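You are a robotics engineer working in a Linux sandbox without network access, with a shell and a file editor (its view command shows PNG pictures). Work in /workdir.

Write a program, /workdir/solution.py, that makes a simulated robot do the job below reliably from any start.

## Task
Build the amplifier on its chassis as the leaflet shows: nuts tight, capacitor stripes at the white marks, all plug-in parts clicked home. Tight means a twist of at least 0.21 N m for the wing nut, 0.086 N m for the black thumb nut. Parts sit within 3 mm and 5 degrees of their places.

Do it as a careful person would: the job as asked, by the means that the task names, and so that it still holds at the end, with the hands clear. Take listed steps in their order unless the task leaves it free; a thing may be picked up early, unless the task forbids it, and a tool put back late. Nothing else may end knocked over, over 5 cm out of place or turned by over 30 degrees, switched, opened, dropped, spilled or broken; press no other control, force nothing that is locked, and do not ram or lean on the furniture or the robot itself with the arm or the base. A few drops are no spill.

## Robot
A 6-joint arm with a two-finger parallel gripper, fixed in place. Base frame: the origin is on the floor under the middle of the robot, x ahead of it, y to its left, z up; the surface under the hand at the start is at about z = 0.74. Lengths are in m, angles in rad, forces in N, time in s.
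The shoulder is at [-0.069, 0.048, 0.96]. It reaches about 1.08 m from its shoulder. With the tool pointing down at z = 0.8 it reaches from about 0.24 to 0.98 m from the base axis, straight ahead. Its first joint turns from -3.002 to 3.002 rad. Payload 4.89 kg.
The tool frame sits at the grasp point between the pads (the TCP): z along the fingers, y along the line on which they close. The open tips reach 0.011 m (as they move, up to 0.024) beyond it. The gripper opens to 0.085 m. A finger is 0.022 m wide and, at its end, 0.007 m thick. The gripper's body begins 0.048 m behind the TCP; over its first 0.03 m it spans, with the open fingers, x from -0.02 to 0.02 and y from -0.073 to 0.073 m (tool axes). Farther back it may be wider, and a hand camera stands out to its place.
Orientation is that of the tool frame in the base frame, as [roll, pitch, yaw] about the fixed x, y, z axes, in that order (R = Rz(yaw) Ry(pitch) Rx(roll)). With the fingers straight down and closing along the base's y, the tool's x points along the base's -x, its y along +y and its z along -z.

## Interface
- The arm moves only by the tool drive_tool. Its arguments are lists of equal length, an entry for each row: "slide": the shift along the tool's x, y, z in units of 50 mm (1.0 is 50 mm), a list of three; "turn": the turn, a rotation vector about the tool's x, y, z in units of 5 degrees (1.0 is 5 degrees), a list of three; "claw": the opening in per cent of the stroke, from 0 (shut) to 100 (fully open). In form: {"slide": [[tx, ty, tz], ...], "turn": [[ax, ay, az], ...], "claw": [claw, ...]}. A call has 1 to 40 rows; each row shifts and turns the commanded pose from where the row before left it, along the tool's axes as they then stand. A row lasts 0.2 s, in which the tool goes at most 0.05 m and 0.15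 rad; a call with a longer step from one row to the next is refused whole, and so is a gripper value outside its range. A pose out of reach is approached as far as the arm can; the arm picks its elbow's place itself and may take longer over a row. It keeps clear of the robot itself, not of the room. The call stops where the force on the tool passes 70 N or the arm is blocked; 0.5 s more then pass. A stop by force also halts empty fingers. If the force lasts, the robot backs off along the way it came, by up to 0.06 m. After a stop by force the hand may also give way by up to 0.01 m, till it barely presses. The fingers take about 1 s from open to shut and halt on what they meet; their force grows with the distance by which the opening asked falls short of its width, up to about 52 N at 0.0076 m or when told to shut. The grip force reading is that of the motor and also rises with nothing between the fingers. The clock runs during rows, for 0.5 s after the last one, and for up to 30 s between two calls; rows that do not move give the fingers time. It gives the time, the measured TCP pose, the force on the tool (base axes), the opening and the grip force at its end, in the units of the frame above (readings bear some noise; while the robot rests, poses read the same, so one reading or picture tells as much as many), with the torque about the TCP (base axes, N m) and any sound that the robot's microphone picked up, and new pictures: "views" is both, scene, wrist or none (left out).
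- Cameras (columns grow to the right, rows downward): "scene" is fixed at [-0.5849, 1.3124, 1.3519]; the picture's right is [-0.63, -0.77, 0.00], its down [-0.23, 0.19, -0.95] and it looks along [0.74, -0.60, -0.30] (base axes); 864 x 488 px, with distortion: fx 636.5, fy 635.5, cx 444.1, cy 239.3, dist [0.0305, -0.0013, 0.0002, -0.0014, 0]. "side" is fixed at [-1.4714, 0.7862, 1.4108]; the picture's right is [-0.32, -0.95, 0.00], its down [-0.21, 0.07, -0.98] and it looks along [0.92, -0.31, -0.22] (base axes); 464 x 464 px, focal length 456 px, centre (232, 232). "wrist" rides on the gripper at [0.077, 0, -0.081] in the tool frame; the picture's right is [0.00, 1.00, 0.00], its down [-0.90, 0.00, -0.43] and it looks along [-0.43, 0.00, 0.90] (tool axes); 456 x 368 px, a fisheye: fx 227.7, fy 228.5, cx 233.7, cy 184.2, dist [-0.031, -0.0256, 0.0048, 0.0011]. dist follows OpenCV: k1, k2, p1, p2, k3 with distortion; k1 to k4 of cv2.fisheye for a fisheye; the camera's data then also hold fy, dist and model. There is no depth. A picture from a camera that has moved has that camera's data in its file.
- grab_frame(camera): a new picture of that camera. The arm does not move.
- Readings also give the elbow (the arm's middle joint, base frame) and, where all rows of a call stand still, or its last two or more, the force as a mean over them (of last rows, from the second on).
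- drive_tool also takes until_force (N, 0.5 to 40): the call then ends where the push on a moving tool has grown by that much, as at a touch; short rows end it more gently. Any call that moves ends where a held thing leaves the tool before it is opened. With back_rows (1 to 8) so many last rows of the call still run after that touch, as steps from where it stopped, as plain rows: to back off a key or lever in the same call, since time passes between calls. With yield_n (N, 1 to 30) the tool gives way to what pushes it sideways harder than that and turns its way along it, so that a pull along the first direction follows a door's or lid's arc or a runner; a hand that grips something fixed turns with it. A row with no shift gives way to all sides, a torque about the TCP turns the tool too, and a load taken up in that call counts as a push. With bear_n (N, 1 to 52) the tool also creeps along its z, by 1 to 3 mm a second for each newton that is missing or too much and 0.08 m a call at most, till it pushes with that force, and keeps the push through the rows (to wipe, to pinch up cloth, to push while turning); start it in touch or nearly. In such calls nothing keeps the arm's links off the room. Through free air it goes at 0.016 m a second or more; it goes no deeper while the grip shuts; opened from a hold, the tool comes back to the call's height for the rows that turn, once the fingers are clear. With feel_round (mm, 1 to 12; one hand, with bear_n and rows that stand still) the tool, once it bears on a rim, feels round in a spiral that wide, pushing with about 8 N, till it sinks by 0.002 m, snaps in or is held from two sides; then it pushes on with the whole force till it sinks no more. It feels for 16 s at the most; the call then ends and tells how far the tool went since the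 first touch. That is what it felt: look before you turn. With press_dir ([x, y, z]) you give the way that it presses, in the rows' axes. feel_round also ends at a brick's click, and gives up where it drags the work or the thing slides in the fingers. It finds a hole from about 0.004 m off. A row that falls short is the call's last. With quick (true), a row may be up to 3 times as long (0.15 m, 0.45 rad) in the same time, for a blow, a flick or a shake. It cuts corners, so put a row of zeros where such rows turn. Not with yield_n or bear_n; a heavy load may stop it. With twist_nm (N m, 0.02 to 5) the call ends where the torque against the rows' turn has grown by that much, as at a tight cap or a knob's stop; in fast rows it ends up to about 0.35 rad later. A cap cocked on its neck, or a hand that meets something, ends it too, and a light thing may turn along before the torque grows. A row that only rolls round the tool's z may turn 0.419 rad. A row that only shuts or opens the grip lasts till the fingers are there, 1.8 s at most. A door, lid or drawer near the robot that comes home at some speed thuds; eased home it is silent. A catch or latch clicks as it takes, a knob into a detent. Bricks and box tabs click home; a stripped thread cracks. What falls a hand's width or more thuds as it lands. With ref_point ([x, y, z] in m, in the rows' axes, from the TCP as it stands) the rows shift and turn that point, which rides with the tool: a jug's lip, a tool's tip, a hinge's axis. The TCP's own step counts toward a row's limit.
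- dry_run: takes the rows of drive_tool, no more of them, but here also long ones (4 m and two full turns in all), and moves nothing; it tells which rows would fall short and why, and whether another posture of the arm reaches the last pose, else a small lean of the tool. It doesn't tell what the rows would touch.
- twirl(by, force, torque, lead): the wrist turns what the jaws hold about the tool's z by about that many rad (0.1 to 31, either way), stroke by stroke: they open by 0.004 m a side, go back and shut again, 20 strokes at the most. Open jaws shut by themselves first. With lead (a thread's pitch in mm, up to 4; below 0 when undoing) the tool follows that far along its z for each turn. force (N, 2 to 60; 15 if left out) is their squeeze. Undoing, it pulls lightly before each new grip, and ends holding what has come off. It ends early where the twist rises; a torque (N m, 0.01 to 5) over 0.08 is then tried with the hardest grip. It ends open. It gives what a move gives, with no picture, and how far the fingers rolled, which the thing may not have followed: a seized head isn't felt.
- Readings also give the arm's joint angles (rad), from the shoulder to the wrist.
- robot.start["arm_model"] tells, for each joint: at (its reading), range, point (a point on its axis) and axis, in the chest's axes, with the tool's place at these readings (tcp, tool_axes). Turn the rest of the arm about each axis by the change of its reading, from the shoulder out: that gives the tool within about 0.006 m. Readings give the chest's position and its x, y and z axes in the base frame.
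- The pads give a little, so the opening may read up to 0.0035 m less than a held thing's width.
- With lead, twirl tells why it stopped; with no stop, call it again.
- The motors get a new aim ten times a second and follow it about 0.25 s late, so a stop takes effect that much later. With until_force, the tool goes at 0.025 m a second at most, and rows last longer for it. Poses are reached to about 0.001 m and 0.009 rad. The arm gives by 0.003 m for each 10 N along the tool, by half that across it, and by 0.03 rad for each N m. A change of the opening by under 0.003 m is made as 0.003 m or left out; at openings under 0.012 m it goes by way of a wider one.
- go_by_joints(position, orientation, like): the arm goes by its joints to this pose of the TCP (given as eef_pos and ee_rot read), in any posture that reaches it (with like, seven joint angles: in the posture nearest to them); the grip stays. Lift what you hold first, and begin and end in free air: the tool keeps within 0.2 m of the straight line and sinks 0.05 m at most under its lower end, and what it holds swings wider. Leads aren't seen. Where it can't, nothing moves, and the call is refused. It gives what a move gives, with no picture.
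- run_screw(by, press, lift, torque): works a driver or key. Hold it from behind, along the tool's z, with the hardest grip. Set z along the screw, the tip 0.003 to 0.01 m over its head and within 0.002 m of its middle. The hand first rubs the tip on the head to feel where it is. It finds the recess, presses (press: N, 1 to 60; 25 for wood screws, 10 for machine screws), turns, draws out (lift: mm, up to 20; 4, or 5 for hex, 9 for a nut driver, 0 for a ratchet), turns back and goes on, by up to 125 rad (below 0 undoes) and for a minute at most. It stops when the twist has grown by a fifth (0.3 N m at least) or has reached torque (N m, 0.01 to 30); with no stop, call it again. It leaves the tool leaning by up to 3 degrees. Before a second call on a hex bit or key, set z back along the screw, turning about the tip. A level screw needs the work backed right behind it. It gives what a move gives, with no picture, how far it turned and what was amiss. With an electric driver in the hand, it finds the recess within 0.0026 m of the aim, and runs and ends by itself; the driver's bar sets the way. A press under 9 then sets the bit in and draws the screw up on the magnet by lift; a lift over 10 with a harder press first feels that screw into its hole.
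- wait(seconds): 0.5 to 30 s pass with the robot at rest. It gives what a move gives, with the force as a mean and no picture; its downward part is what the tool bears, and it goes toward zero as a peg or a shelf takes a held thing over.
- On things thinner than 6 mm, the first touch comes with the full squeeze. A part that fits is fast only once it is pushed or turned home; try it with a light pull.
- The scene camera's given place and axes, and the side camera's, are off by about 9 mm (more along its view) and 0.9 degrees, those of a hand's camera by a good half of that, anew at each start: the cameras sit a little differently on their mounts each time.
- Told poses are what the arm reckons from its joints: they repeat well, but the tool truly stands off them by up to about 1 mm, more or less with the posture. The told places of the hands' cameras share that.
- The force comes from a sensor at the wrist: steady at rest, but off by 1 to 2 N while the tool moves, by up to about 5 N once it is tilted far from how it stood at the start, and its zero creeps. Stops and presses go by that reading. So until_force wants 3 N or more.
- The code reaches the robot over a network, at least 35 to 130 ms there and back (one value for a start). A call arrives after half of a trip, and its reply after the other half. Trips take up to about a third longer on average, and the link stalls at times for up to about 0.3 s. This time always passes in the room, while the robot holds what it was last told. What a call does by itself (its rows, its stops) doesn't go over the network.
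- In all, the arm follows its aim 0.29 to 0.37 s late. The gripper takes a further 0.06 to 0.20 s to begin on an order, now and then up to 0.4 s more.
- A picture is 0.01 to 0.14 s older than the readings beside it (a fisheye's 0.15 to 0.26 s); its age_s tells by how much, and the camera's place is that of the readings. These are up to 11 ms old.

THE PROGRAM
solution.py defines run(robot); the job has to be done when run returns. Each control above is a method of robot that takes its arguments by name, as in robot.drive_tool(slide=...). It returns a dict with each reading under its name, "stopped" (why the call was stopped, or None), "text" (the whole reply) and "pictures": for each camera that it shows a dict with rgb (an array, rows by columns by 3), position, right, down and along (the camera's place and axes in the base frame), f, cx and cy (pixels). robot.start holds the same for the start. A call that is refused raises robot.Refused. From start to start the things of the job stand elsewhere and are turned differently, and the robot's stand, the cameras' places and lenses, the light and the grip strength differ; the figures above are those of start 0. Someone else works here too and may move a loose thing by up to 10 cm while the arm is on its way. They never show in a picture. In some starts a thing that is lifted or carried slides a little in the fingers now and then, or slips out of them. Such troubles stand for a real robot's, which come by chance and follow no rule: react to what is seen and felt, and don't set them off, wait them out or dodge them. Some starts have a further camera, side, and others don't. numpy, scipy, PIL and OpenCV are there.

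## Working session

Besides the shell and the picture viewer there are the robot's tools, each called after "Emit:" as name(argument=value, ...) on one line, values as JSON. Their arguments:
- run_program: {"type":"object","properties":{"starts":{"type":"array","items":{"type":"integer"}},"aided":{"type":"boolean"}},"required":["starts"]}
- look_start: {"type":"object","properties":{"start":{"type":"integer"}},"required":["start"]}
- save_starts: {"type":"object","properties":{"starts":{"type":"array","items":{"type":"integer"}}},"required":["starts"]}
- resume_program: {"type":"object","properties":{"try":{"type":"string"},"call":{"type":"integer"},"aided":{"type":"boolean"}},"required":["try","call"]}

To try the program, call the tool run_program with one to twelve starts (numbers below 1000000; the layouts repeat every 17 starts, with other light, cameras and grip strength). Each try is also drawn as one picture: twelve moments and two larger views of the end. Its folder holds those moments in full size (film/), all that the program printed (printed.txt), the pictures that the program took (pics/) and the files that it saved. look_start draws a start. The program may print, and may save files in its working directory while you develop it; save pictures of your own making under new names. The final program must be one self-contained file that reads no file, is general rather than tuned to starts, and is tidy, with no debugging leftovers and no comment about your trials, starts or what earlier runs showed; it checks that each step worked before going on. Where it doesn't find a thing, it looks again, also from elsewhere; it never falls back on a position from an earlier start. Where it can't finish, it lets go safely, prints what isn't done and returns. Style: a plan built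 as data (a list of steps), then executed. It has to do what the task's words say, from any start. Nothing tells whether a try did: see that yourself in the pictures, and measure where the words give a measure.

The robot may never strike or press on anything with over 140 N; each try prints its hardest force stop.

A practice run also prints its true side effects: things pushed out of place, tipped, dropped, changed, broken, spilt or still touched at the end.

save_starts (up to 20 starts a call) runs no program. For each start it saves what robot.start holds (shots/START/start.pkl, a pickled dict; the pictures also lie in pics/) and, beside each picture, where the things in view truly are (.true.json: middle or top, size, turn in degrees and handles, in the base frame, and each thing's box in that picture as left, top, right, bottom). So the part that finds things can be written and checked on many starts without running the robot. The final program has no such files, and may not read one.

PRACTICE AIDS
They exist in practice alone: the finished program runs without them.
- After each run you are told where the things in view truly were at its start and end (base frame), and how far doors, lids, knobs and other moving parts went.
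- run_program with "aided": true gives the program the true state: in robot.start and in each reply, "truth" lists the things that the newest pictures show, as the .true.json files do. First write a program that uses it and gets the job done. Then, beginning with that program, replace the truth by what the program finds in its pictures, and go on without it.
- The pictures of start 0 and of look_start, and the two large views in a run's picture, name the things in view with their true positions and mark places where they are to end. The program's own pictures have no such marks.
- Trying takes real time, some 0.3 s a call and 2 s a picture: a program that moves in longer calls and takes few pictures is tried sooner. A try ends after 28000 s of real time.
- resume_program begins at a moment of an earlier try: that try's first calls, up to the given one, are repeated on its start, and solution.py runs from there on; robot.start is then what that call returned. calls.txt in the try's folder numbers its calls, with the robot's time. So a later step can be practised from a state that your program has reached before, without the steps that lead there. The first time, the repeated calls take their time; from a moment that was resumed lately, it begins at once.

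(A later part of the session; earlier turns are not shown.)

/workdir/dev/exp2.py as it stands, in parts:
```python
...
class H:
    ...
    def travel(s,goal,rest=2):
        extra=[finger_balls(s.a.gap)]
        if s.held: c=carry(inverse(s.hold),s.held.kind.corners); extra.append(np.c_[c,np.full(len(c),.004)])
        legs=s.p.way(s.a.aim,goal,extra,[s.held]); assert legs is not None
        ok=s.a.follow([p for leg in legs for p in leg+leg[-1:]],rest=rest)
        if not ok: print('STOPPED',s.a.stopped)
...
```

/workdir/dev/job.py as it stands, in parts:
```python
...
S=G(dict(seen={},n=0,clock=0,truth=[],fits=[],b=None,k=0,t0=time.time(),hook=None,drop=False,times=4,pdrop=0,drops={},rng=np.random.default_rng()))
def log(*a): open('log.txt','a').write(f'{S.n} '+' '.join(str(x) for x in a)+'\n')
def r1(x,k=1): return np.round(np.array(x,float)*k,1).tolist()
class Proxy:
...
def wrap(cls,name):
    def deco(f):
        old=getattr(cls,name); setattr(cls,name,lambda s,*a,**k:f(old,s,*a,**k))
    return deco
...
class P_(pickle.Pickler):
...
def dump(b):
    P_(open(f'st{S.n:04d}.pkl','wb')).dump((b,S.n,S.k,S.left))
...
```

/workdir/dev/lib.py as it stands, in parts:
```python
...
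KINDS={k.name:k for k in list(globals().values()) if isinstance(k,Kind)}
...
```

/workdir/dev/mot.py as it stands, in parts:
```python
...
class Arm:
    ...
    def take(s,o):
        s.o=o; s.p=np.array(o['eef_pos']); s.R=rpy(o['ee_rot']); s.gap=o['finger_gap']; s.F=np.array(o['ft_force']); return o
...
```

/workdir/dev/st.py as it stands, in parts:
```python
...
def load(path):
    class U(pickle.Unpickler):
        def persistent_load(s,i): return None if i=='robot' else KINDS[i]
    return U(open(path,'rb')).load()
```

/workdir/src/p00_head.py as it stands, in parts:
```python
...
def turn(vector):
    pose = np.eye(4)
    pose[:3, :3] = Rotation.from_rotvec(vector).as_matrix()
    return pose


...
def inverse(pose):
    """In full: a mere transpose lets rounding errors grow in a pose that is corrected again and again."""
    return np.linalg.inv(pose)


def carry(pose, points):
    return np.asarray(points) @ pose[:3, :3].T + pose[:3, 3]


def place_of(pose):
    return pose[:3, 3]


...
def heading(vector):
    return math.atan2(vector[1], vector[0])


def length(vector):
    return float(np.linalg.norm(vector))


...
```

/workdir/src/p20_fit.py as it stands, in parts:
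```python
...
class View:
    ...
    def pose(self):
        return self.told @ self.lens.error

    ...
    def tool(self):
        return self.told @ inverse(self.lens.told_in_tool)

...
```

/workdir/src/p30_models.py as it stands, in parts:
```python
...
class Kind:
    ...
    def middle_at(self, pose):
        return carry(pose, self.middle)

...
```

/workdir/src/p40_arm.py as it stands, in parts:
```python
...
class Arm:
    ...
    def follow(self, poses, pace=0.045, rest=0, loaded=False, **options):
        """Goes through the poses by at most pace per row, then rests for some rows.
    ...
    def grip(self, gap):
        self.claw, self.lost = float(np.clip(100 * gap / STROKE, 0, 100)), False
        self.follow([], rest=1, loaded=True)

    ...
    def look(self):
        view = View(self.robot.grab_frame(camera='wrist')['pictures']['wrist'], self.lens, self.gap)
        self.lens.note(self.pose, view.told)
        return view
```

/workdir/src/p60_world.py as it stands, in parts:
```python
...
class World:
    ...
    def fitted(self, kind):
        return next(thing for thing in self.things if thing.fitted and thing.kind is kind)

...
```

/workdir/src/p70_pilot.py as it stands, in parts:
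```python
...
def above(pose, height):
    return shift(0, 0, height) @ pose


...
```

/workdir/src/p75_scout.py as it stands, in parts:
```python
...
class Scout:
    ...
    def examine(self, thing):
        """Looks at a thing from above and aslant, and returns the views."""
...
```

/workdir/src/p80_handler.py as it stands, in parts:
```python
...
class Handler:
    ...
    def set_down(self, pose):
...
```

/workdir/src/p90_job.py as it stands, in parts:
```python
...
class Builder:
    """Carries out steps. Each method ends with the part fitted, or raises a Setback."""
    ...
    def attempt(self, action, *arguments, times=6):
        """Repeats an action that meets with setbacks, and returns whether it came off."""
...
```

View /workdir/pics/a.png

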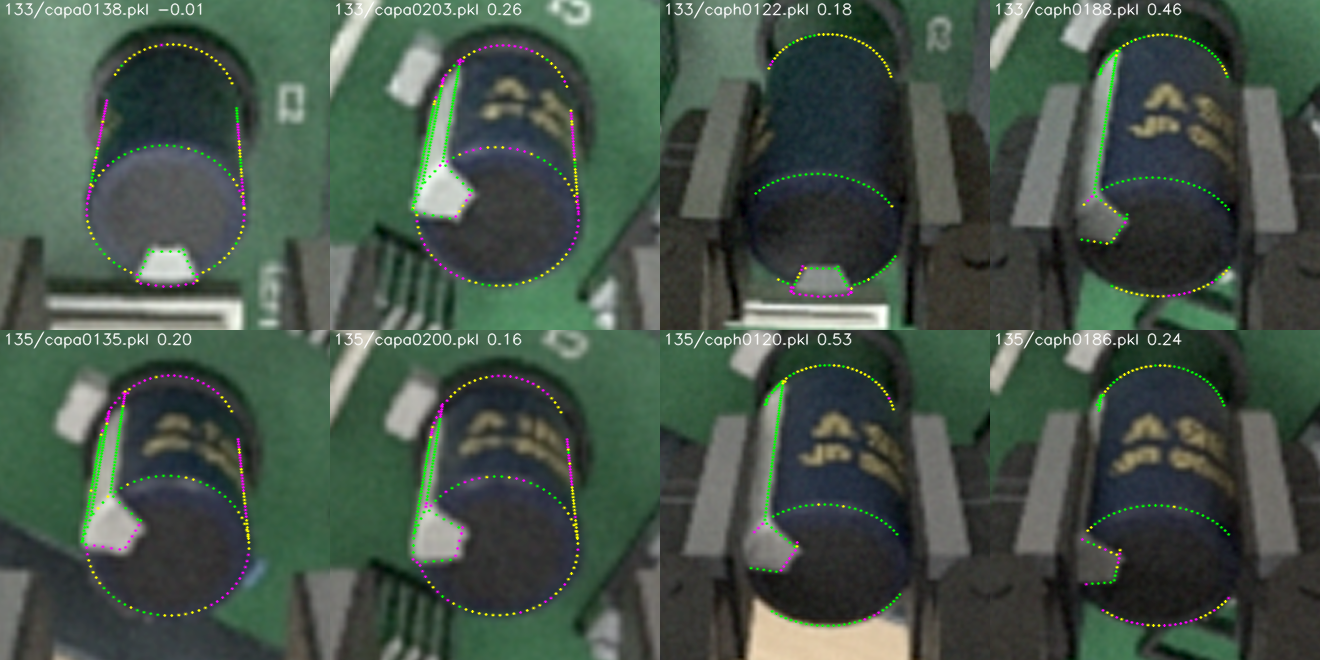

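```bash
cd /workdir; sed -n 172,190p runs/067_start135/calls.txt; cat src/p70*.py; sed -n 60,159p src/p40*.py; cat > solution.py <<'E'
import sys; sys.path.insert(0,'/workdir/dev')
import job; from job import *
def peek(arm,tag):
    o=arm.robot.grab_frame(camera='wrist'); T=arm.pose
    c=[u for u in o['truth'] if 'apac' in u['name'] and length(np.array(u['centre'])-place_of(T))<.06]
    if c: log('   PEEK',tag,'t',o['clock'],'rel yaw',round((c[0]['yaw']-heading(T[:3,0])/DEG+180)%360-180,1),'at',r1(carry(inverse(T),np.array(c[0]['centre'])),1e3),'tilt',c[0]['tilt'],'gap',o['finger_gap'],o['gripper_force'])
@wrap(Arm,'follow')
def _(old,s,*a,**k):
    r=old(s,*a,**k)
    if S.peek: peek(s,'follow')
    return r
S.peek=True
def run(robot): job.run(robot,'/workdir/runs/067_start135/st0135.pkl',13)
E
```

```text
172 413.5 s drive_tool
173 413.6 s grab_frame
174 426.0 s drive_tool
175 427.5 s drive_tool
176 427.6 s grab_frame
177 428.6 s drive_tool
178 431.5 s drive_tool
179 433.2 s drive_tool
180 434.7 s drive_tool
181 436.0 s drive_tool
182 437.9 s drive_tool
183 439.3 s drive_tool
184 447.5 s drive_tool
185 448.4 s drive_tool
186 448.5 s grab_frame
187 449.7 s go_by_joints
188 451.1 s drive_tool
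189 452.6 s drive_tool
190 454.1 s drive_tool
# ---------------------------------------------------------------- going about

def above(pose, height):
    return shift(0, 0, height) @ pose


class Pilot:
    """Takes the hand, and what it holds, through the air. hold is the tool's pose in that thing's frame."""

    def __init__(self, robot):
        self.arm = Arm(robot)
        self.world = World()
        self.planner = Planner(self.world, self.arm.kinematics)
        self.held = self.hold = None

    def go(self, poses, **options):
        if not self.arm.follow(poses, **options):
            struck = 'passed its limit' in self.arm.stopped and not options.get('loaded')
            raise (Impasse if struck else Setback)(f'the arm stopped: {self.arm.stopped}')

    def go_warily(self, pose, force=8):
        """A straight way that ends at a touch. One stop alone may come from the sensor's noise."""
        for _ in range(2):
            if self.arm.follow([pose], pace=0.005, rest=2, until_force=force):
                return True
        return False

    def balls(self, gap):
        """Balls round the fingers, as they are and at a gap, and round their load (tool frame)."""
        balls = [finger_balls(self.arm.gap), finger_balls(gap)]
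        if self.held:
            points = carry(inverse(self.hold), self.held.kind.skin)
            balls.append(np.c_[points, np.full(len(points), 0.004)])
        return balls

    def clear_of(self, tool, balls):
        """The lowest pose straight over one of the tool in which the balls have room."""
        for _ in range(20):
            angles = self.arm.kinematics.joints(tool, -0.02)
            if (angles is None or self.arm.kinematics.joints(above(tool, 0.005)) is None
                    or self.planner.body_room([angles], balls)[0] > 0.008):
                break
            tool = above(tool, 0.005)
        return tool

    def travel(self, goal, gap=None):
        """Goes to a pose in the air. On the way, empty fingers go to the gap if one is given."""
        balls = self.balls(self.arm.gap if gap is None else gap)
        first, last = self.clear_of(self.arm.aim, balls), self.clear_of(goal, balls)
        legs = self.planner.way(first, last, balls)
        if legs is None:
            raise Setback('there is no free way')
        if first is not self.arm.aim:
            self.go([first], pace=0.02, rest=1)
        if gap is not None:
            self.arm.claw = 100 * gap / STROKE
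        self.go([pose for leg in legs for pose in leg + leg[-1:]], rest=2)
        if last is not goal and not self.go_warily(goal):
            raise Setback('the hand met something on its way down')

    def can_reach(self, tool):
        balls = self.balls(STROKE)
        return self.planner.way(self.clear_of(self.arm.aim, balls), tool, balls) is not None

    def look_from(self, tool):
        self.travel(tool, STROKE)
        return self.arm.look()
        pitch = fourth - second - third
        axis = math.cos(pitch) * out + math.sin(pitch) * Z
        centre = root + self.wrist * axis
        along = math.cos(fifth) * side + math.sin(fifth) * np.cross(side, axis)
        across = -math.cos(sixth) * axis - math.sin(sixth) * np.cross(along, axis)
        pose = shift(*(centre + self.hand * along))
        pose[:3, :3] = np.array([across, np.cross(along, across), along]).T
        return np.array([elbow, end, root, centre]), pose

    def raised(self, angles, height):
        """The posture after lifting the tool from the shoulder, if the height is above zero."""
        swing = max(0, height) / length((self.chain(angles)[0][2] - self.base)[:2])
        return angles - swing * np.array([0, 1, 0, 1, 0, 0])

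    @staticmethod
    def between(first, last, per_row=1):
        """Postures on the way from one to another, so many for each row that it takes."""
        rows = 1 + int(np.abs((last - first) / [0.045, 0.045, 0.08, 0.12, 0.12, 0.12]).max())
        return np.linspace(first, last, rows * per_row + 1)[1:]


class Arm:
    """Drives the tool through poses in the base frame and keeps the newest readings."""

    def __init__(self, robot):
        self.robot = robot
        self.kinematics = Kinematics(robot.start)
        self.lens = Lens()
        self.heard, self.lost = '', False
        self.note(robot.start)
        self.aim = self.pose
        self.claw = min(100.0, 100 * self.gap / STROKE)

    def note(self, reply):
        self.reply = reply
        self.pose = shift(*reply['eef_pos'])
        self.pose[:3, :3] = Rotation.from_euler('xyz', reply['ee_rot']).as_matrix()
        self.gap = reply['finger_gap']
        self.force = np.array(reply.get('mean force', reply['ft_force']))
        self.twist = float(np.array(reply['torque']) @ -self.pose[:3, 2])
        self.heard += reply.get('heard') or ''
        self.stopped = reply['stopped']
        self.lost = self.lost or 'left the tool' in (self.stopped or '')

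    def call(self, control, **arguments):
        try:
            self.note(control(**arguments))
        except self.robot.Refused as refusal:
            raise Setback(f'the robot refused a move: {refusal}') from refusal

    def follow(self, poses, pace=0.045, rest=0, loaded=False, **options):
        """Goes through the poses by at most pace per row, then rests for some rows.

        Returns whether it got through. The rows count from the commanded pose, which the tool
        follows only to a step; unless it is loaded, the readings correct what is known of it.
        """
        rows, last = [], self.aim
        for pose in poses:
            move = as_six(inverse(last) @ pose)
            count = 1 + int(max(length(move[:3]) / pace, length(move[3:]) / (3.1 * pace)))
            stations = [last @ nudge(move * k / count) for k in range(count + 1)]
            rows += [as_six(inverse(a) @ b) for a, b in zip(stations, stations[1:])]
            last = pose
        rows = np.array(rows + [np.zeros(6)] * rest)
        for first in range(0, len(rows), 40):
            some = rows[first:first + 40]
            self.call(self.robot.drive_tool, slide=(some[:, :3] / 0.05).tolist(),
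                      turn=(some[:, 3:] / (5 * DEG)).tolist(), claw=[self.claw] * len(some),
                      views='none', **options)
            if self.stopped:
                self.aim = self.pose
                return False
        self.aim = self.pose if 'bear_n' in options or 'yield_n' in options else last
        if rest and not loaded:
            self.aim = self.pose @ nudge(np.clip(as_six(inverse(self.pose) @ self.aim),
                                                 -AIM_STEP, AIM_STEP))
        return True

    def go_exactly(self, pose):
        """A short way through the air by the joints, which the rows' steps do not blur."""
        angles = Rotation.from_matrix(pose[:3, :3]).as_euler('xyz')
        self.call(self.robot.go_by_joints, position=place_of(pose).tolist(), orientation=angles.tolist(),
                  like=list(self.reply['joint angles']))
        self.aim = self.pose if self.stopped else pose

    def grip(self, gap):
        self.claw, self.lost = float(np.clip(100 * gap / STROKE, 0, 100)), False
        self.follow([], rest=1, loaded=True)

    def steady_twist(self):
        twists = []
        for _ in range(5):
            self.follow([], rest=1, loaded=True)
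            twists.append(self.twist)
        return float(np.mean(twists))

    def look(self):
        view = View(self.robot.grab_frame(camera='wrist')['pictures']['wrist'], self.lens, self.gap)
        self.lens.note(self.pose, view.told)
        return view
```

Emit:
resume_program(try="067_start135", call=135, aided=true)

```text
start 135: the program ran to its end; ended at 367 s after 24 calls; force stops 0; side effects: none; picture: runs/068_start135/film.png
truly, at the start (base frame, m): rubber pad middle [0.464, 0.327, 0.762], turned -92.0 degrees; ring transformer middle [0.383, -0.145, 0.755], turned -94.0 degrees; clamp disc middle [0.55, 0.324, 0.762], turned -92.0 degrees; green main board middle [0.812, -0.285, 0.753], turned 175.0 degrees; wing nut middle [0.674, 0.129, 0.746], turned 108.0 degrees; black thumb nut middle [0.296, 0.348, 0.748], turned 165.0 degrees; black thumb nut middle [0.624, 0.277, 0.75], turned -118.0 degrees; white ceramic fuse middle [0.477, -0.469, 0.753], turned -83.0 degrees; white ceramic fuse middle [0.509, -0.465, 0.753], turned -83.0 degrees; yellow fuse cover middle [0.718, -0.477, 0.749], turned -133.0 degrees; blue relay middle [0.682, 0.204, 0.746], turned 138.0 degrees; striped capacitor middle [0.397, -0.306, 0.752], turned -23.0 degrees; striped capacitor middle [0.611, -0.282, 0.752], turned 16.0 degrees; red amplifier card middle [0.408, 0.017, 0.747], turned -111.0 degrees; red amplifier card middle [0.675, -0.158, 0.747], turned -6.0 degrees; blue control board middle [0.509, -0.377, 0.755], turned -26.0 degrees
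truly, at the end (base frame, m): rubber pad middle [0.464, 0.327, 0.762], turned -92.0 degrees; ring transformer middle [0.383, -0.145, 0.755], turned -94.0 degrees; clamp disc middle [0.55, 0.324, 0.762], turned -92.0 degrees; green main board middle [0.539, -0.047, 0.773], turned -90.0 degrees; wing nut middle [0.674, 0.129, 0.746], turned 108.0 degrees; black thumb nut middle [0.296, 0.348, 0.748], turned 165.0 degrees; black thumb nut middle [0.624, 0.277, 0.75], turned -118.0 degrees; white ceramic fuse middle [0.477, -0.469, 0.753], turned -83.0 degrees; white ceramic fuse middle [0.509, -0.465, 0.753], turned -83.0 degrees; yellow fuse cover middle [0.718, -0.477, 0.749], turned -133.0 degrees; blue relay middle [0.682, 0.204, 0.746], turned 138.0 degrees; striped capacitor middle [0.397, -0.306, 0.752], turned -23.0 degrees; striped capacitor middle [0.579, -0.032, 0.782], turned -90.0 degrees; red amplifier card middle [0.408, 0.017, 0.747], turned -111.0 degrees; red amplifier card middle [0.675, -0.158, 0.747], turned -6.0 degrees; blue control board middle [0.509, -0.377, 0.755], turned -26.0 degrees
159 CRASH
       ~~~~~~~~~~~~~~~^^^^^^^^^^^^^^^^^^^^^^^^^^^^^^^^^^^^^^^^^^^^^^^
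  File "/workdir/dev/job.py", line 38, in <lambda>
    old=getattr(cls,name); setattr(cls,name,lambda s,*a,**k:f(old,s,*a,**k))
                                                            ~^^^^^^^^^^^^^^
  File "solution.py", line 10, in _
    if S.peek: peek(s,'follow')
               ~~~~^^^^^^^^^^^^
  File "solution.py", line 6, in peek
    if c: log('   PEEK',tag,'t',o['clock'],'rel yaw',round((c[0]['yaw']-heading(T[:3,0])/DEG+180)%360-180,1),'at',r1(carry(inverse(T),np.array(c[0]['centre'])),1e3),'tilt',c[0]['tilt'],'gap',o['finger_gap'],o['gripper_force'])
                                ~^^^^^^^^^
KeyError: 'clock'
```

```bash
cd /workdir; cut -c1-200 runs/068*/log.txt
```

```text
135 == front capacitor clock 0 real 226
152  examine capacitor->capacitor merit 1.07 at [307.3, -141.3, 12.5] moved [-0.1, 0.5, -0.0] z [1.0, -0.0, -0.0]  | true capacitor d[0.1, -1.5, 1.0] tilt 90
152  take cost -0.37 lean 60/30 w24 tip [-1.3, 0.0, 18.8]
159 !! CRASH
159 Traceback (most recent call last):
  File "/workdir/dev/job.py", line 150, in run
    if not b.attempt(b.do,left[0],times=S.times):
           ~~~~~~~~~^^^^^^^^^^^^^^^^^^^^^^^^^^^^
  File "/workdir/src/p90_job.py", line 198, in attempt
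    action(*arguments)
    ~~~~~~^^^^^^^^^^^^
  File "/workdir/dev/job.py", line 38, in <lambda>
    old=getattr(cls,name); setattr(cls,name,lambda s,*a,**k:f(old,s,*a,**k))
                                                            ~^^^^^^^^^^^^^^
  File "/workdir/dev/job.py", line 135, in _
    S.k+=1; S.left=PLAN.index(step); dump(s); log(f'== {step.name} clock {S.clock:.0f} real {time.time()-S.t0:.0f}'); return old(s,step)
                                                                                                                             ~~~^^^^^^^^
  File "/workdir/src/p90_job.py", line 50, in do
    self.handler.fetch(step.kind, above(base.pose @ step.seat, step.rest * MM), step.lean)
    ~~~~~~~~~~~~~~~~~~^^^^^^^^^^^^^^^^^^^^^^^^^^^^^^^^^^^^^^^^^^^^^^^^^^^^^^^^^^^^^^^^^^^^
  File "/workdir/src/p80_handler.py", line 54, in fetch
    self.take(thing, move, views)
    ~~~~~~~~~^^^^^^^^^^^^^^^^^^^^
  File "/workdir/dev/job.py", line 38, in <lambda>
    old=getattr(cls,name); setattr(cls,name,lambda s,*a,**k:f(old,s,*a,**k))
                                                            ~^^^^^^^^^^^^^^
  File "/workdir/dev/job.py", line 72, in _
    log(f' take cost {m.cost:.2f} lean {lean_of(m.source@m.hold)/DEG:.0f}/{lean_of(m.goal@m.hold)/DEG:.0f} w{m.width*1e3:.0f} tip',r1(carry(m.hold,[0,0,tip_depth(m.width)]),1e3)); old(s,t,m,views)
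                                                                                                                                                                                    ~~~^^^^^^^^^^^^^
  File "/workdir/src/p80_handler.py", line 74, in take
    self.pilot.hold = self.close_on(thing, tool)
                      ~~~~~~~~~~~~~^^^^^^^^^^^^^
  File "/workdir/src/p80_handler.py", line 89, in close_on
    free = self.pilot.go_warily(above(tool, 0.004))
  File "/workdir/src/p70_pilot.py", line 24, in go_warily
    if self.arm.follow([pose], pace=0.005, rest=2, until_force=force):
       ~~~~~~~~~~~~~~~^^^^^^^^^^^^^^^^^^^^^^^^^^^^^^^^^^^^^^^^^^^^^^^
  File "/workdir/dev/job.py", line 38, in <lambda>
    old=getattr(cls,name); setattr(cls,name,lambda s,*a,**k:f(old,s,*a,**k))
                                                            ~^^^^^^^^^^^^^^
  File "solution.py", line 10, in _
    if S.peek: peek(s,'follow')
               ~~~~^^^^^^^^^^^^
  File "solution.py", line 6, in peek
    if c: log('   PEEK',tag,'t',o['clock'],'rel yaw',round((c[0]['yaw']-heading(T[:3,0])/DEG+180)%360-180,1),'at',r1(carry(inverse(T),np.array(c[0]['centre'])),1e3),'tilt',c[0]['tilt'],'gap',o['finger
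                                ~^^^^^^^^^
KeyError: 'clock'
```

```bash
cd /workdir; cat > solution.py <<'E'
import sys; sys.path.insert(0,'/workdir/dev')
import job; from job import *
def peek(arm,tag):
    o=arm.robot.grab_frame(camera='wrist'); T=arm.pose
    c=[u for u in o['truth'] if 'apac' in u['name'] and length(np.array(u['centre'])-place_of(T))<.06]
    if c: log('   PEEK',tag,'t',S.clock,'rel yaw',round((c[0]['yaw']-heading(T[:3,0])/DEG+180)%360-180,1),'at',r1(carry(inverse(T),np.array(c[0]['centre'])),1e3),'tilt',c[0]['tilt'],'gap',arm.gap,arm.reply['gripper_force'])
@wrap(Arm,'follow')
def _(old,s,poses,**k):
    if S.peek and len(poses)>8:
        for i in range(0,len(poses),6): r=old(s,poses[i:i+6],**k); peek(s,'part')
        return r
    r=old(s,poses,**k)
    if S.peek: peek(s,'follow')
    return r
S.peek=False
def run(robot):
    proxy=Proxy(robot)
    class U(pickle.Unpickler):
        def persistent_load(s,i): return proxy if i=='robot' else KINDS[i]
    b,V,P,_=U(open('/workdir/runs/067_start135/cap0176.pkl','rb')).load(); S.b=b; S.left=12
    t=min(b.world.things,key=lambda t:length(t.middle-CAPACITOR.middle_at(P))); h=b.handler; m=h.move
    for k in range(3):
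        S.peek=True; m.source=t.pose; h.take(t,m,V[:3]); b.pilot.travel(above(m.goal@m.hold,.03)); b.arm.follow([],rest=20); S.peek=False
        h.set_down(m.source); V=b.scout.examine(t)
E
```

```text
(no output)
```

Emit:
resume_program(try="067_start135", call=176, aided=true)

```text
start 135: the program ran to its end; ended at 665 s after 151 calls; force stops 0; side effects: none; picture: runs/069_start135/film.png
truly, at the start (base frame, m): rubber pad middle [0.464, 0.327, 0.762], turned -92.0 degrees; ring transformer middle [0.383, -0.145, 0.755], turned -94.0 degrees; clamp disc middle [0.55, 0.324, 0.762], turned -92.0 degrees; green main board middle [0.812, -0.285, 0.753], turned 175.0 degrees; wing nut middle [0.674, 0.129, 0.746], turned 108.0 degrees; black thumb nut middle [0.296, 0.348, 0.748], turned 165.0 degrees; black thumb nut middle [0.624, 0.277, 0.75], turned -118.0 degrees; white ceramic fuse middle [0.477, -0.469, 0.753], turned -83.0 degrees; white ceramic fuse middle [0.509, -0.465, 0.753], turned -83.0 degrees; yellow fuse cover middle [0.718, -0.477, 0.749], turned -133.0 degrees; blue relay middle [0.682, 0.204, 0.746], turned 138.0 degrees; striped capacitor middle [0.397, -0.306, 0.752], turned -23.0 degrees; striped capacitor middle [0.611, -0.282, 0.752], turned 16.0 degrees; red amplifier card middle [0.408, 0.017, 0.747], turned -111.0 degrees; red amplifier card middle [0.675, -0.158, 0.747], turned -6.0 degrees; blue control board middle [0.509, -0.377, 0.755], turned -26.0 degrees
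truly, at the end (base frame, m): rubber pad middle [0.464, 0.327, 0.762], turned -92.0 degrees; ring transformer middle [0.383, -0.145, 0.755], turned -94.0 degrees; clamp disc middle [0.55, 0.324, 0.762], turned -92.0 degrees; green main board middle [0.539, -0.047, 0.773], turned -90.0 degrees; wing nut middle [0.674, 0.129, 0.746], turned 108.0 degrees; black thumb nut middle [0.296, 0.348, 0.748], turned 165.0 degrees; black thumb nut middle [0.624, 0.277, 0.75], turned -118.0 degrees; white ceramic fuse middle [0.477, -0.469, 0.753], turned -83.0 degrees; yellow fuse cover middle [0.718, -0.477, 0.749], turned -133.0 degrees; blue relay middle [0.682, 0.204, 0.746], turned 138.0 degrees; striped capacitor middle [0.386, -0.332, 0.76], turned 117.0 degrees; striped capacitor middle [0.579, -0.032, 0.782], turned -90.0 degrees; red amplifier card middle [0.408, 0.017, 0.747], turned -111.0 degrees; red amplifier card middle [0.675, -0.158, 0.747], turned -6.0 degrees; blue control board middle [0.509, -0.377, 0.755], turned -26.0 degrees; grey ribbed knob middle [0.407, -0.435, 0.748], turned 113.0 degrees
```

```bash
cd /workdir; cut -c1-140 runs/069*/log.txt
```

```text
0  take cost -0.84 lean 0/0 w24 tip [0.0, 0.0, 10.0]
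6    PEEK follow t 431.9 rel yaw 60.0 at [0.3, -1.9, 59.9] tilt 0 gap 0.0312 0.0
9    PEEK follow t 433.1 rel yaw 60.0 at [0.4, -1.9, 59.9] tilt 0 gap 0.0312 0.2
11    PEEK follow t 436.1 rel yaw 60.0 at [0.4, -1.5, 18.7] tilt 0 gap 0.0312 0.1
13    PEEK follow t 437.9 rel yaw 60.0 at [0.5, -1.7, 14.8] tilt 0 gap 0.0312 0.1
15    PEEK follow t 439.5 rel yaw 60.5 at [0.8, 0.4, 14.9] tilt 0 gap 0.0248 52.1
17    PEEK follow t 440.9 rel yaw 60.5 at [0.2, -0.4, 14.9] tilt 0 gap 0.0248 51.3
19    PEEK follow t 442.9 rel yaw 60.5 at [0.3, -0.6, 14.8] tilt 0 gap 0.0248 51.1
21    PEEK follow t 444.5 rel yaw 60.5 at [-0.1, 0.0, 14.8] tilt 0 gap 0.0248 51.8
21    hover [-0.1, -0.0, -0.0] 0.43 last 0.08 gap 0.0248 F [0.7, 0.3, -0.3]
23    PEEK part t 448.1 rel yaw 60.7 at [0.4, -0.1, 14.6] tilt 0 gap 0.0248 52.3
25    PEEK part t 451.7 rel yaw 61.0 at [0.7, 0.5, 15.3] tilt 0 gap 0.0248 51.8
27    PEEK part t 455.1 rel yaw 61.3 at [0.1, -0.3, 15.3] tilt 0 gap 0.0248 51.7
29    PEEK follow t 459.9 rel yaw 61.3 at [0.1, -0.3, 15.2] tilt 0 gap 0.0248 51.8
39   sink -1.1:0 -2.1:0 -3.3:0 -4.3:0 -4.2:0 -5.2:0 -5.6:3 F [0.2, 0.6, 3.2]
49  examine capacitor->capacitor merit 0.80 at [331.3, -152.8, 20.1] moved [0.1, 0.1, -0.1] z [0.0, -0.0, 1.0]  | true capacitor d[0.5, -0.5
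49  take cost -0.84 lean 0/0 w24 tip [0.0, 0.0, 10.0]
57    PEEK follow t 513.3 rel yaw 59.6 at [-0.3, -0.9, 59.3] tilt 0 gap 0.0312 0.1
60    PEEK follow t 514.5 rel yaw 59.6 at [-0.3, -0.9, 59.3] tilt 0 gap 0.0312 0.1
62    PEEK follow t 517.5 rel yaw 59.6 at [-0.2, -1.0, 18.6] tilt 0 gap 0.0312 0.1
64    PEEK follow t 519.3 rel yaw 59.6 at [-0.1, -1.2, 14.6] tilt 0 gap 0.0312 0.1
66    PEEK follow t 520.6 rel yaw 59.6 at [0.3, -0.5, 13.9] tilt 0 gap 0.0248 50.7
68    PEEK follow t 522.2 rel yaw 59.6 at [0.4, -0.4, 13.9] tilt 0 gap 0.0248 50.6
70    PEEK follow t 524.1 rel yaw 59.6 at [0.3, -0.3, 14.0] tilt 0 gap 0.0248 50.3
72    PEEK follow t 525.8 rel yaw 59.6 at [0.4, -0.4, 14.4] tilt 0 gap 0.0248 50.6
72    hover [0.0, -0.0, 0.0] 0.22 last 0.14 gap 0.0248 F [0.4, 0.2, -0.3]
74    PEEK part t 529.4 rel yaw 59.5 at [-0.3, -0.3, 14.2] tilt 0 gap 0.0248 50.2
76    PEEK part t 533.0 rel yaw 60.3 at [0.1, 0.2, 13.6] tilt 0 gap 0.0248 50.6
78    PEEK part t 536.4 rel yaw 59.9 at [-0.3, 0.7, 13.3] tilt 0 gap 0.0248 50.7
80    PEEK follow t 541.2 rel yaw 59.9 at [-0.3, 0.5, 13.4] tilt 0 gap 0.0248 50.6
91   sink -1.2:-0 -2.1:-0 -3.1:-0 -4.4:-0 -5.4:-0 -6.5:-0 -6.9:2 -7.0:3 F [0.4, 0.2, 3.6]
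101  examine capacitor->capacitor merit 0.92 at [331.4, -152.1, 20.1] moved [0.1, -0.3, 0.8] z [0.0, 0.0, 1.0]  | true capacitor d[0.2, -0.6
101  take cost -0.84 lean 0/0 w24 tip [0.0, 0.0, 10.0]
109    PEEK follow t 594.6 rel yaw 60.7 at [0.7, -0.5, 59.6] tilt 0 gap 0.0315 0.0
112    PEEK follow t 595.8 rel yaw 60.7 at [0.7, -0.6, 59.6] tilt 0 gap 0.0315 0.0
114    PEEK follow t 598.8 rel yaw 60.7 at [0.5, -0.5, 18.6] tilt 0 gap 0.0315 0.0
116    PEEK follow t 600.6 rel yaw 60.7 at [0.7, -0.8, 14.3] tilt 0 gap 0.0315 0.1
118    PEEK follow t 602.2 rel yaw 60.7 at [1.1, -0.2, 14.5] tilt 0 gap 0.0248 49.7
120    PEEK follow t 603.6 rel yaw 60.7 at [1.1, -0.2, 14.5] tilt 0 gap 0.0248 49.7
122    PEEK follow t 605.6 rel yaw 60.7 at [0.8, -0.0, 14.5] tilt 0 gap 0.0248 49.9
124    PEEK follow t 607.2 rel yaw 60.7 at [1.1, -0.0, 14.9] tilt 0 gap 0.0248 50.0
124    hover [0.0, -0.0, 0.0] 0.32 last 0.16 gap 0.0248 F [0.7, -0.2, -0.3]
126    PEEK part t 610.9 rel yaw 60.5 at [0.8, 0.2, 14.6] tilt 0 gap 0.0248 50.5
128    PEEK part t 614.5 rel yaw 60.2 at [0.7, 0.6, 14.5] tilt 0 gap 0.0248 49.7
130    PEEK part t 617.9 rel yaw 60.2 at [0.1, 0.4, 14.7] tilt 0 gap 0.0248 50.3
132    PEEK follow t 622.6 rel yaw 60.2 at [0.1, 0.4, 14.7] tilt 0 gap 0.0248 49.9
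141   sink -1.4:-0 -2.3:-0 -3.3:-0 -4.2:-0 -5.3:0 -5.3:3 F [-0.0, 0.4, 3.4]
151  examine capacitor->capacitor merit 0.78 at [332.1, -152.4, 20.1] moved [0.1, -0.5, -0.7] z [0.0, -0.0, 1.0]  | true capacitor d[-0.1, -
```

```bash
cd /workdir; cat > solution.py <<'E'
import sys; sys.path.insert(0,'/workdir/dev')
import job; from job import *
def run(robot):
    S.b=b=Builder(Proxy(robot),PLAN); b.attempt(b.scout.take_stock,times=2); b.attempt(b.do,PLAN[4]); h=b.handler
    step=PLAN[11]; S.left=11; base=b.world.fitted(BOARD)
    if not b.attempt(h.fetch,CAPACITOR,base.pose@step.seat,.02): return
    m=h.move; t=b.pilot.held; tool=m.source@b.pilot.hold
    for k in range(8):
        b.pilot.travel(above(m.goal@m.hold,.02)); b.arm.follow([],rest=1); v=b.arm.look()
        P_(open(f'caph{S.n:04d}.pkl','wb')).dump((S.b,[v],v.tool@inverse(b.pilot.hold),list(S.truth)))
        b.pilot.travel(above(tool,HOVER)); b.pilot.go([above(tool,.004)],pace=.02); b.pilot.go([tool],pace=.002,rest=2); b.arm.grip(m.opening+.004)
        a=S.rng.uniform(25,65)*DEG; b.arm.follow([tool@turn(a*Z)],rest=2); b.arm.grip(.014); b.arm.follow([above(tool@turn(a*Z),.003),above(tool,.003)],rest=1); b.pilot.go([above(tool,HOVER)],pace=.02)
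    h.set_down(m.source)
E
```

```text
(no output)
```

Emit:
run_program(starts=[131,133,138,141,142,149], aided=true)

```text
start 131: the program ran to its end; ended at 488 s after 214 calls; force stops 0; side effects: none; picture: runs/070_start131/film.png
truly, at the start (base frame, m): rubber pad middle [0.112, 0.638, 0.762], turned -59.0 degrees; ring transformer middle [0.263, 0.284, 0.755], turned 4.0 degrees; clamp disc middle [0.185, 0.683, 0.762], turned -59.0 degrees; green main board middle [0.795, 0.31, 0.753], turned -138.0 degrees; wing nut middle [0.406, 0.635, 0.746], turned 20.0 degrees; black thumb nut middle [0.211, 0.613, 0.748], turned 51.0 degrees; black thumb nut middle [0.268, 0.642, 0.748], turned -63.0 degrees; yellow fuse cover middle [0.733, 0.069, 0.749], turned -32.0 degrees; blue relay middle [0.262, 0.744, 0.746], turned -146.0 degrees; striped capacitor middle [0.518, 0.077, 0.752], turned -62.0 degrees; striped capacitor middle [0.596, 0.1, 0.752], turned 71.0 degrees; red amplifier card middle [0.249, 0.4, 0.747], turned 43.0 degrees; red amplifier card middle [0.681, 0.222, 0.747], turned 6.0 degrees; blue control board middle [0.657, 0.347, 0.755], turned -137.0 degrees; grey ribbed knob middle [0.758, 0.127, 0.748], turned 78.0 degrees; grey ribbed knob middle [0.719, 0.146, 0.748], turned 66.0 degrees
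truly, at the end (base frame, m): rubber pad middle [0.112, 0.638, 0.762], turned -59.0 degrees; ring transformer middle [0.263, 0.284, 0.755], turned 4.0 degrees; clamp disc middle [0.185, 0.683, 0.762], turned -59.0 degrees; green main board middle [0.45, 0.384, 0.773], turned -45.0 degrees; wing nut middle [0.406, 0.635, 0.746], turned 20.0 degrees; black thumb nut middle [0.211, 0.613, 0.748], turned 51.0 degrees; black thumb nut middle [0.268, 0.642, 0.748], turned -63.0 degrees; white ceramic fuse middle [0.643, -0.01, 0.753], turned -68.0 degrees; white ceramic fuse middle [0.673, 0.001, 0.753], turned -68.0 degrees; yellow fuse cover middle [0.733, 0.069, 0.749], turned -32.0 degrees; blue relay middle [0.262, 0.744, 0.746], turned -146.0 degrees; striped capacitor middle [0.52, 0.032, 0.76], turned -56.0 degrees; striped capacitor middle [0.596, 0.1, 0.752], turned 71.0 degrees; red amplifier card middle [0.249, 0.4, 0.747], turned 43.0 degrees; red amplifier card middle [0.681, 0.222, 0.747], turned 6.0 degrees; blue control board middle [0.657, 0.347, 0.755], turned -137.0 degrees

start 133: the program ran to its end; ended at 511 s after 235 calls; force stops 0; side effects: none; picture: runs/070_start133/film.png
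truly, at the start (base frame, m): rubber pad middle [0.12, 0.582, 0.762], turned -44.0 degrees; ring transformer middle [0.29, 0.796, 0.755], turned -180.0 degrees; clamp disc middle [0.18, 0.645, 0.762], turned -44.0 degrees; green main board middle [0.818, 0.35, 0.753], turned -158.0 degrees; wing nut middle [0.163, 0.494, 0.746], turned 69.0 degrees; black thumb nut middle [0.068, 0.616, 0.748], turned -27.0 degrees; black thumb nut middle [0.197, 0.768, 0.75], turned -11.0 degrees; yellow fuse cover middle [0.716, 0.189, 0.749], turned 146.0 degrees; blue relay middle [0.237, 0.682, 0.746], turned -168.0 degrees; striped capacitor middle [0.61, 0.002, 0.752], turned 173.0 degrees; striped capacitor middle [0.56, 0.066, 0.752], turned 68.0 degrees; red amplifier card middle [0.289, 0.326, 0.747], turned -86.0 degrees; red amplifier card middle [0.543, 0.485, 0.747], turned -39.0 degrees; blue control board middle [0.329, 0.211, 0.755], turned 129.0 degrees; grey ribbed knob middle [0.555, -0.104, 0.748], turned 76.0 degrees; grey ribbed knob middle [0.446, 0.196, 0.748], turned 103.0 degrees
truly, at the end (base frame, m): rubber pad middle [0.12, 0.582, 0.762], turned -44.0 degrees; ring transformer middle [0.29, 0.796, 0.755], turned -180.0 degrees; clamp disc middle [0.18, 0.645, 0.762], turned -44.0 degrees; green main board middle [0.45, 0.383, 0.773], turned -45.0 degrees; wing nut middle [0.163, 0.494, 0.746], turned 69.0 degrees; black thumb nut middle [0.068, 0.616, 0.748], turned -27.0 degrees; black thumb nut middle [0.197, 0.768, 0.75], turned -11.0 degrees; white ceramic fuse middle [0.727, 0.067, 0.753], turned -16.0 degrees; yellow fuse cover middle [0.716, 0.189, 0.749], turned 146.0 degrees; blue relay middle [0.237, 0.682, 0.746], turned -168.0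 degrees; striped capacitor middle [0.63, -0.015, 0.76], turned 69.0 degrees; striped capacitor middle [0.56, 0.066, 0.752], turned 68.0 degrees; red amplifier card middle [0.289, 0.326, 0.747], turned -86.0 degrees; red amplifier card middle [0.543, 0.485, 0.747], turned -39.0 degrees; blue control board middle [0.329, 0.211, 0.755], turned 129.0 degrees; grey ribbed knob middle [0.555, -0.104, 0.748], turned 76.0 degrees

start 138: the program ran to its end; ended at 500 s after 230 calls; force stops 0; side effects: none; picture: runs/070_start138/film.png
truly, at the start (base frame, m): rubber pad middle [0.339, 0.521, 0.762], turned -24.0 degrees; ring transformer middle [0.306, 0.374, 0.755], turned -64.0 degrees; clamp disc middle [0.374, 0.599, 0.762], turned -24.0 degrees; green main board middle [0.936, 0.368, 0.753], turned 166.0 degrees; wing nut middle [0.462, 0.641, 0.746], turned 99.0 degrees; black thumb nut middle [0.249, 0.459, 0.748], turned -46.0 degrees; black thumb nut middle [0.243, 0.522, 0.748], turned 9.0 degrees; yellow fuse cover middle [0.88, 0.181, 0.749], turned 69.0 degrees; blue relay middle [0.288, 0.671, 0.746], turned -2.0 degrees; striped capacitor middle [0.569, -0.028, 0.752], turned 135.0 degrees; striped capacitor middle [0.805, 0.243, 0.76], turned -116.0 degrees; red amplifier card middle [0.407, 0.275, 0.747], turned 64.0 degrees; red amplifier card middle [0.788, 0.089, 0.747], turned 126.0 degrees; blue control board middle [0.725, 0.23, 0.755], turned -69.0 degrees; grey ribbed knob middle [0.854, 0.113, 0.748], turned -167.0 degrees; grey ribbed knob middle [0.919, 0.055, 0.748], turned 167.0 degrees
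truly, at the end (base frame, m): rubber pad middle [0.339, 0.521, 0.762], turned -24.0 degrees; ring transformer middle [0.306, 0.374, 0.755], turned -64.0 degrees; clamp disc middle [0.374, 0.599, 0.762], turned -24.0 degrees; green main board middle [0.556, 0.348, 0.773], turned -45.0 degrees; wing nut middle [0.462, 0.641, 0.746], turned 99.0 degrees; black thumb nut middle [0.249, 0.459, 0.748], turned -46.0 degrees; black thumb nut middle [0.243, 0.522, 0.748], turned 9.0 degrees; white ceramic fuse middle [0.84, -0.006, 0.753], turned -27.0 degrees; yellow fuse cover middle [0.88, 0.181, 0.749], turned 69.0 degrees; blue relay middle [0.288, 0.671, 0.746], turned -2.0 degrees; striped capacitor middle [0.574, 0.098, 0.76], turned 10.0 degrees; striped capacitor middle [0.805, 0.243, 0.76], turned -116.0 degrees; red amplifier card middle [0.407, 0.275, 0.747], turned 64.0 degrees; red amplifier card middle [0.788, 0.089, 0.747], turned 126.0 degrees; blue control board middle [0.725, 0.23, 0.755], turned -69.0 degrees; card rest middle [0.658, 0.175, 0.752], turned -45.0 degrees

start 141: the program crashed; ended at 373 s after 171 calls; force stops 0; side effects: none; picture: runs/070_start141/film.png
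truly, at the start (base frame, m): rubber pad middle [0.268, 0.56, 0.762], turned -41.0 degrees; ring transformer middle [0.177, 0.472, 0.755], turned -150.0 degrees; clamp disc middle [0.325, 0.625, 0.762], turned -41.0 degrees; green main board middle [0.901, 0.312, 0.753], turned 123.0 degrees; wing nut middle [0.545, 0.545, 0.746], turned 64.0 degrees; black thumb nut middle [0.09, 0.598, 0.748], turned -25.0 degrees; black thumb nut middle [0.211, 0.421, 0.748], turned -135.0 degrees; yellow fuse cover middle [0.721, -0.078, 0.749], turned 110.0 degrees; blue relay middle [0.42, 0.632, 0.746], turned 101.0 degrees; striped capacitor middle [0.709, 0.118, 0.752], turned 43.0 degrees; striped capacitor middle [0.838, 0.134, 0.752], turned -49.0 degrees; red amplifier card middle [0.84, -0.038, 0.747], turned -73.0 degrees; red amplifier card middle [0.728, 0.034, 0.747], turned 87.0 degrees; blue control board middle [0.445, 0.186, 0.755], turned -40.0 degrees; grey ribbed knob middle [0.561, 0.115, 0.748], turned 44.0 degrees; grey ribbed knob middle [0.468, 0.096, 0.748], turned -168.0 degrees
truly, at the end (base frame, m): rubber pad middle [0.268, 0.56, 0.762], turned -41.0 degrees; ring transformer middle [0.177, 0.472, 0.755], turned -150.0 degrees; clamp disc middle [0.325, 0.625, 0.762], turned -41.0 degrees; green main board middle [0.556, 0.348, 0.773], turned -45.0 degrees; wing nut middle [0.545, 0.545, 0.746], turned 64.0 degrees; black thumb nut middle [0.09, 0.598, 0.748], turned -25.0 degrees; black thumb nut middle [0.211, 0.421, 0.748], turned -135.0 degrees; white ceramic fuse middle [0.879, 0.05, 0.753], turned -21.0 degrees; white ceramic fuse middle [0.89, 0.08, 0.753], turned -21.0 degrees; yellow fuse cover middle [0.721, -0.078, 0.749],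 turned 110.0 degrees; blue relay middle [0.42, 0.632, 0.746], turned 101.0 degrees; striped capacitor middle [0.709, 0.118, 0.752], turned 43.0 degrees; striped capacitor middle [0.638, 0.355, 0.782], turned 167.0 degrees; red amplifier card middle [0.84, -0.038, 0.747], turned -73.0 degrees; red amplifier card middle [0.728, 0.034, 0.747], turned 87.0 degrees; blue control board middle [0.445, 0.186, 0.755], turned -40.0 degrees
Traceback (most recent call last):
  File "solution.py", line 9, in run
    b.pilot.travel(above(m.goal@m.hold,.02)); b.arm.follow([],rest=1); v=b.arm.look()
    ~~~~~~~~~~~~~~^^^^^^^^^^^^^^^^^^^^^^^^^^
  File "/workdir/dev/job.py", line 38, in <lambda>
    old=getattr(cls,name); setattr(cls,name,lambda s,*a,**k:f(old,s,*a,**k))
                                                            ~^^^^^^^^^^^^^^
  File "/workdir/dev/job.py", line 45, in _
    try: return old(s,*a,**k)
                ~~~^^^^^^^^^^
  File "/workdir/src/p70_pilot.py", line 57, in travel
    self.go([pose for leg in legs for pose in leg + leg[-1:]], rest=2)
    ~~~~~~~^^^^^^^^^^^^^^^^^^^^^^^^^^^^^^^^^^^^^^^^^^^^^^^^^^^^^^^^^^^
  File "/workdir/src/p70_pilot.py", line 19, in go
    raise (Impasse if struck else Setback)(f'the arm stopped: {self.arm.stopped}')
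lib.Setback: the arm stopped: stopped in row 10: the held thing left the tool; the commanded pose is now the measured one

start 142: the program ran to its end; ended at 476 s after 216 calls; force stops 0; side effects: none; picture: runs/070_start142/film.png
truly, at the start (base frame, m): rubber pad middle [0.283, 0.55, 0.762], turned -43.0 degrees; ring transformer middle [0.347, 0.223, 0.755], turned -62.0 degrees; clamp disc middle [0.342, 0.613, 0.762], turned -43.0 degrees; green main board middle [0.953, 0.202, 0.753], turned 36.0 degrees; wing nut middle [0.438, 0.542, 0.746], turned 54.0 degrees; black thumb nut middle [0.275, 0.432, 0.748], turned 148.0 degrees; black thumb nut middle [0.26, 0.63, 0.748], turned -56.0 degrees; white ceramic fuse middle [0.817, -0.05, 0.753], turned -64.0 degrees; white ceramic fuse middle [0.845, -0.035, 0.753], turned -64.0 degrees; yellow fuse cover middle [1.049, 0.034, 0.749], turned 12.0 degrees; blue relay middle [0.294, 0.365, 0.746], turned 59.0 degrees; striped capacitor middle [0.733, -0.091, 0.752], turned -112.0 degrees; striped capacitor middle [0.74, 0.06, 0.752], turned 67.0 degrees; red amplifier card middle [0.651, 0.027, 0.747], turned 54.0 degrees; red amplifier card middle [0.83, 0.062, 0.747], turned 74.0 degrees; blue control board middle [0.722, 0.202, 0.755], turned 128.0 degrees
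truly, at the end (base frame, m): rubber pad middle [0.283, 0.55, 0.762], turned -43.0 degrees; ring transformer middle [0.347, 0.223, 0.755], turned -62.0 degrees; clamp disc middle [0.342, 0.613, 0.762], turned -43.0 degrees; green main board middle [0.592, 0.312, 0.773], turned -45.0 degrees; wing nut middle [0.438, 0.542, 0.746], turned 54.0 degrees; black thumb nut middle [0.275, 0.432, 0.748], turned 148.0 degrees; black thumb nut middle [0.26, 0.63, 0.748], turned -56.0 degrees; white ceramic fuse middle [0.817, -0.05, 0.753], turned -64.0 degrees; white ceramic fuse middle [0.845, -0.035, 0.753], turned -64.0 degrees; yellow fuse cover middle [1.049, 0.034, 0.749], turned 12.0 degrees; blue relay middle [0.294, 0.365, 0.746], turned 59.0 degrees; striped capacitor middle [0.733, -0.091, 0.752], turned -112.0 degrees; striped capacitor middle [0.485, 0.187, 0.76], turned 7.0 degrees; red amplifier card middle [0.651, 0.027, 0.747], turned 54.0 degrees; red amplifier card middle [0.83, 0.062, 0.747], turned 74.0 degrees; blue control board middle [0.722, 0.202, 0.755], turned 128.0 degrees

start 149: the program ran to its end; ended at 445 s after 214 calls; force stops 0; side effects: none; picture: runs/070_start149/film.png
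truly, at the start (base frame, m): rubber pad middle [0.204, 0.677, 0.762], turned -48.0 degrees; ring transformer middle [0.37, 0.784, 0.755], turned -68.0 degrees; clamp disc middle [0.268, 0.735, 0.762], turned -48.0 degrees; green main board middle [0.925, 0.377, 0.753], turned -133.0 degrees; wing nut middle [0.31, 0.68, 0.746], turned 130.0 degrees; black thumb nut middle [0.136, 0.485, 0.748], turned -146.0 degrees; black thumb nut middle [0.122, 0.63, 0.75], turned -35.0 degrees; yellow fuse cover middle [0.727, 0.334, 0.749], turned -148.0 degrees; blue relay middle [0.184, 0.595, 0.746], turned 36.0 degrees; striped capacitor middle [0.614, 0.167, 0.752], turned -55.0 degrees; striped capacitor middle [0.552, 0.234, 0.752], turned 17.0 degrees; red amplifier card middle [0.817, 0.125, 0.747], turned -159.0 degrees; red amplifier card middle [0.73, 0.06, 0.747], turned -50.0 degrees; blue control board middle [0.43, 0.186, 0.755], turned -47.0 degrees; grey ribbed knob middle [0.673, 0.271, 0.748], turned -99.0 degrees; grey ribbed knob middle [0.701, 0.413, 0.748], turned 28.0 degrees
truly, at the end (base frame, m): rubber pad middle [0.204, 0.677, 0.762], turned -48.0 degrees; ring transformer middle [0.37, 0.784, 0.755], turned -68.0 degrees; clamp disc middle [0.268, 0.735, 0.762], turned -48.0 degrees; green main board middle [0.485, 0.49, 0.773], turned -45.0 degrees; wing nut middle [0.31, 0.68, 0.746], turned 130.0 degrees; black thumb nut middle [0.136, 0.485, 0.748], turned -146.0 degrees; black thumb nut middle [0.122, 0.63, 0.75], turned -35.0 degrees; white ceramic fuse middle [0.721, 0.211, 0.753], turned -47.0 degrees; white ceramic fuse middle [0.745, 0.232, 0.753], turned -47.0 degrees; yellow fuse cover middle [0.727, 0.334, 0.749], turned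 -148.0 degrees; blue relay middle [0.184, 0.595, 0.746], turned 36.0 degrees; striped capacitor middle [0.614, 0.167, 0.752], turned -55.0 degrees; striped capacitor middle [0.435, 0.309, 0.76], turned -51.0 degrees; red amplifier card middle [0.817, 0.125, 0.747], turned -159.0 degrees; red amplifier card middle [0.73, 0.06, 0.747], turned -50.0 degrees; blue control board middle [0.43, 0.186, 0.755], turned -47.0 degrees
```

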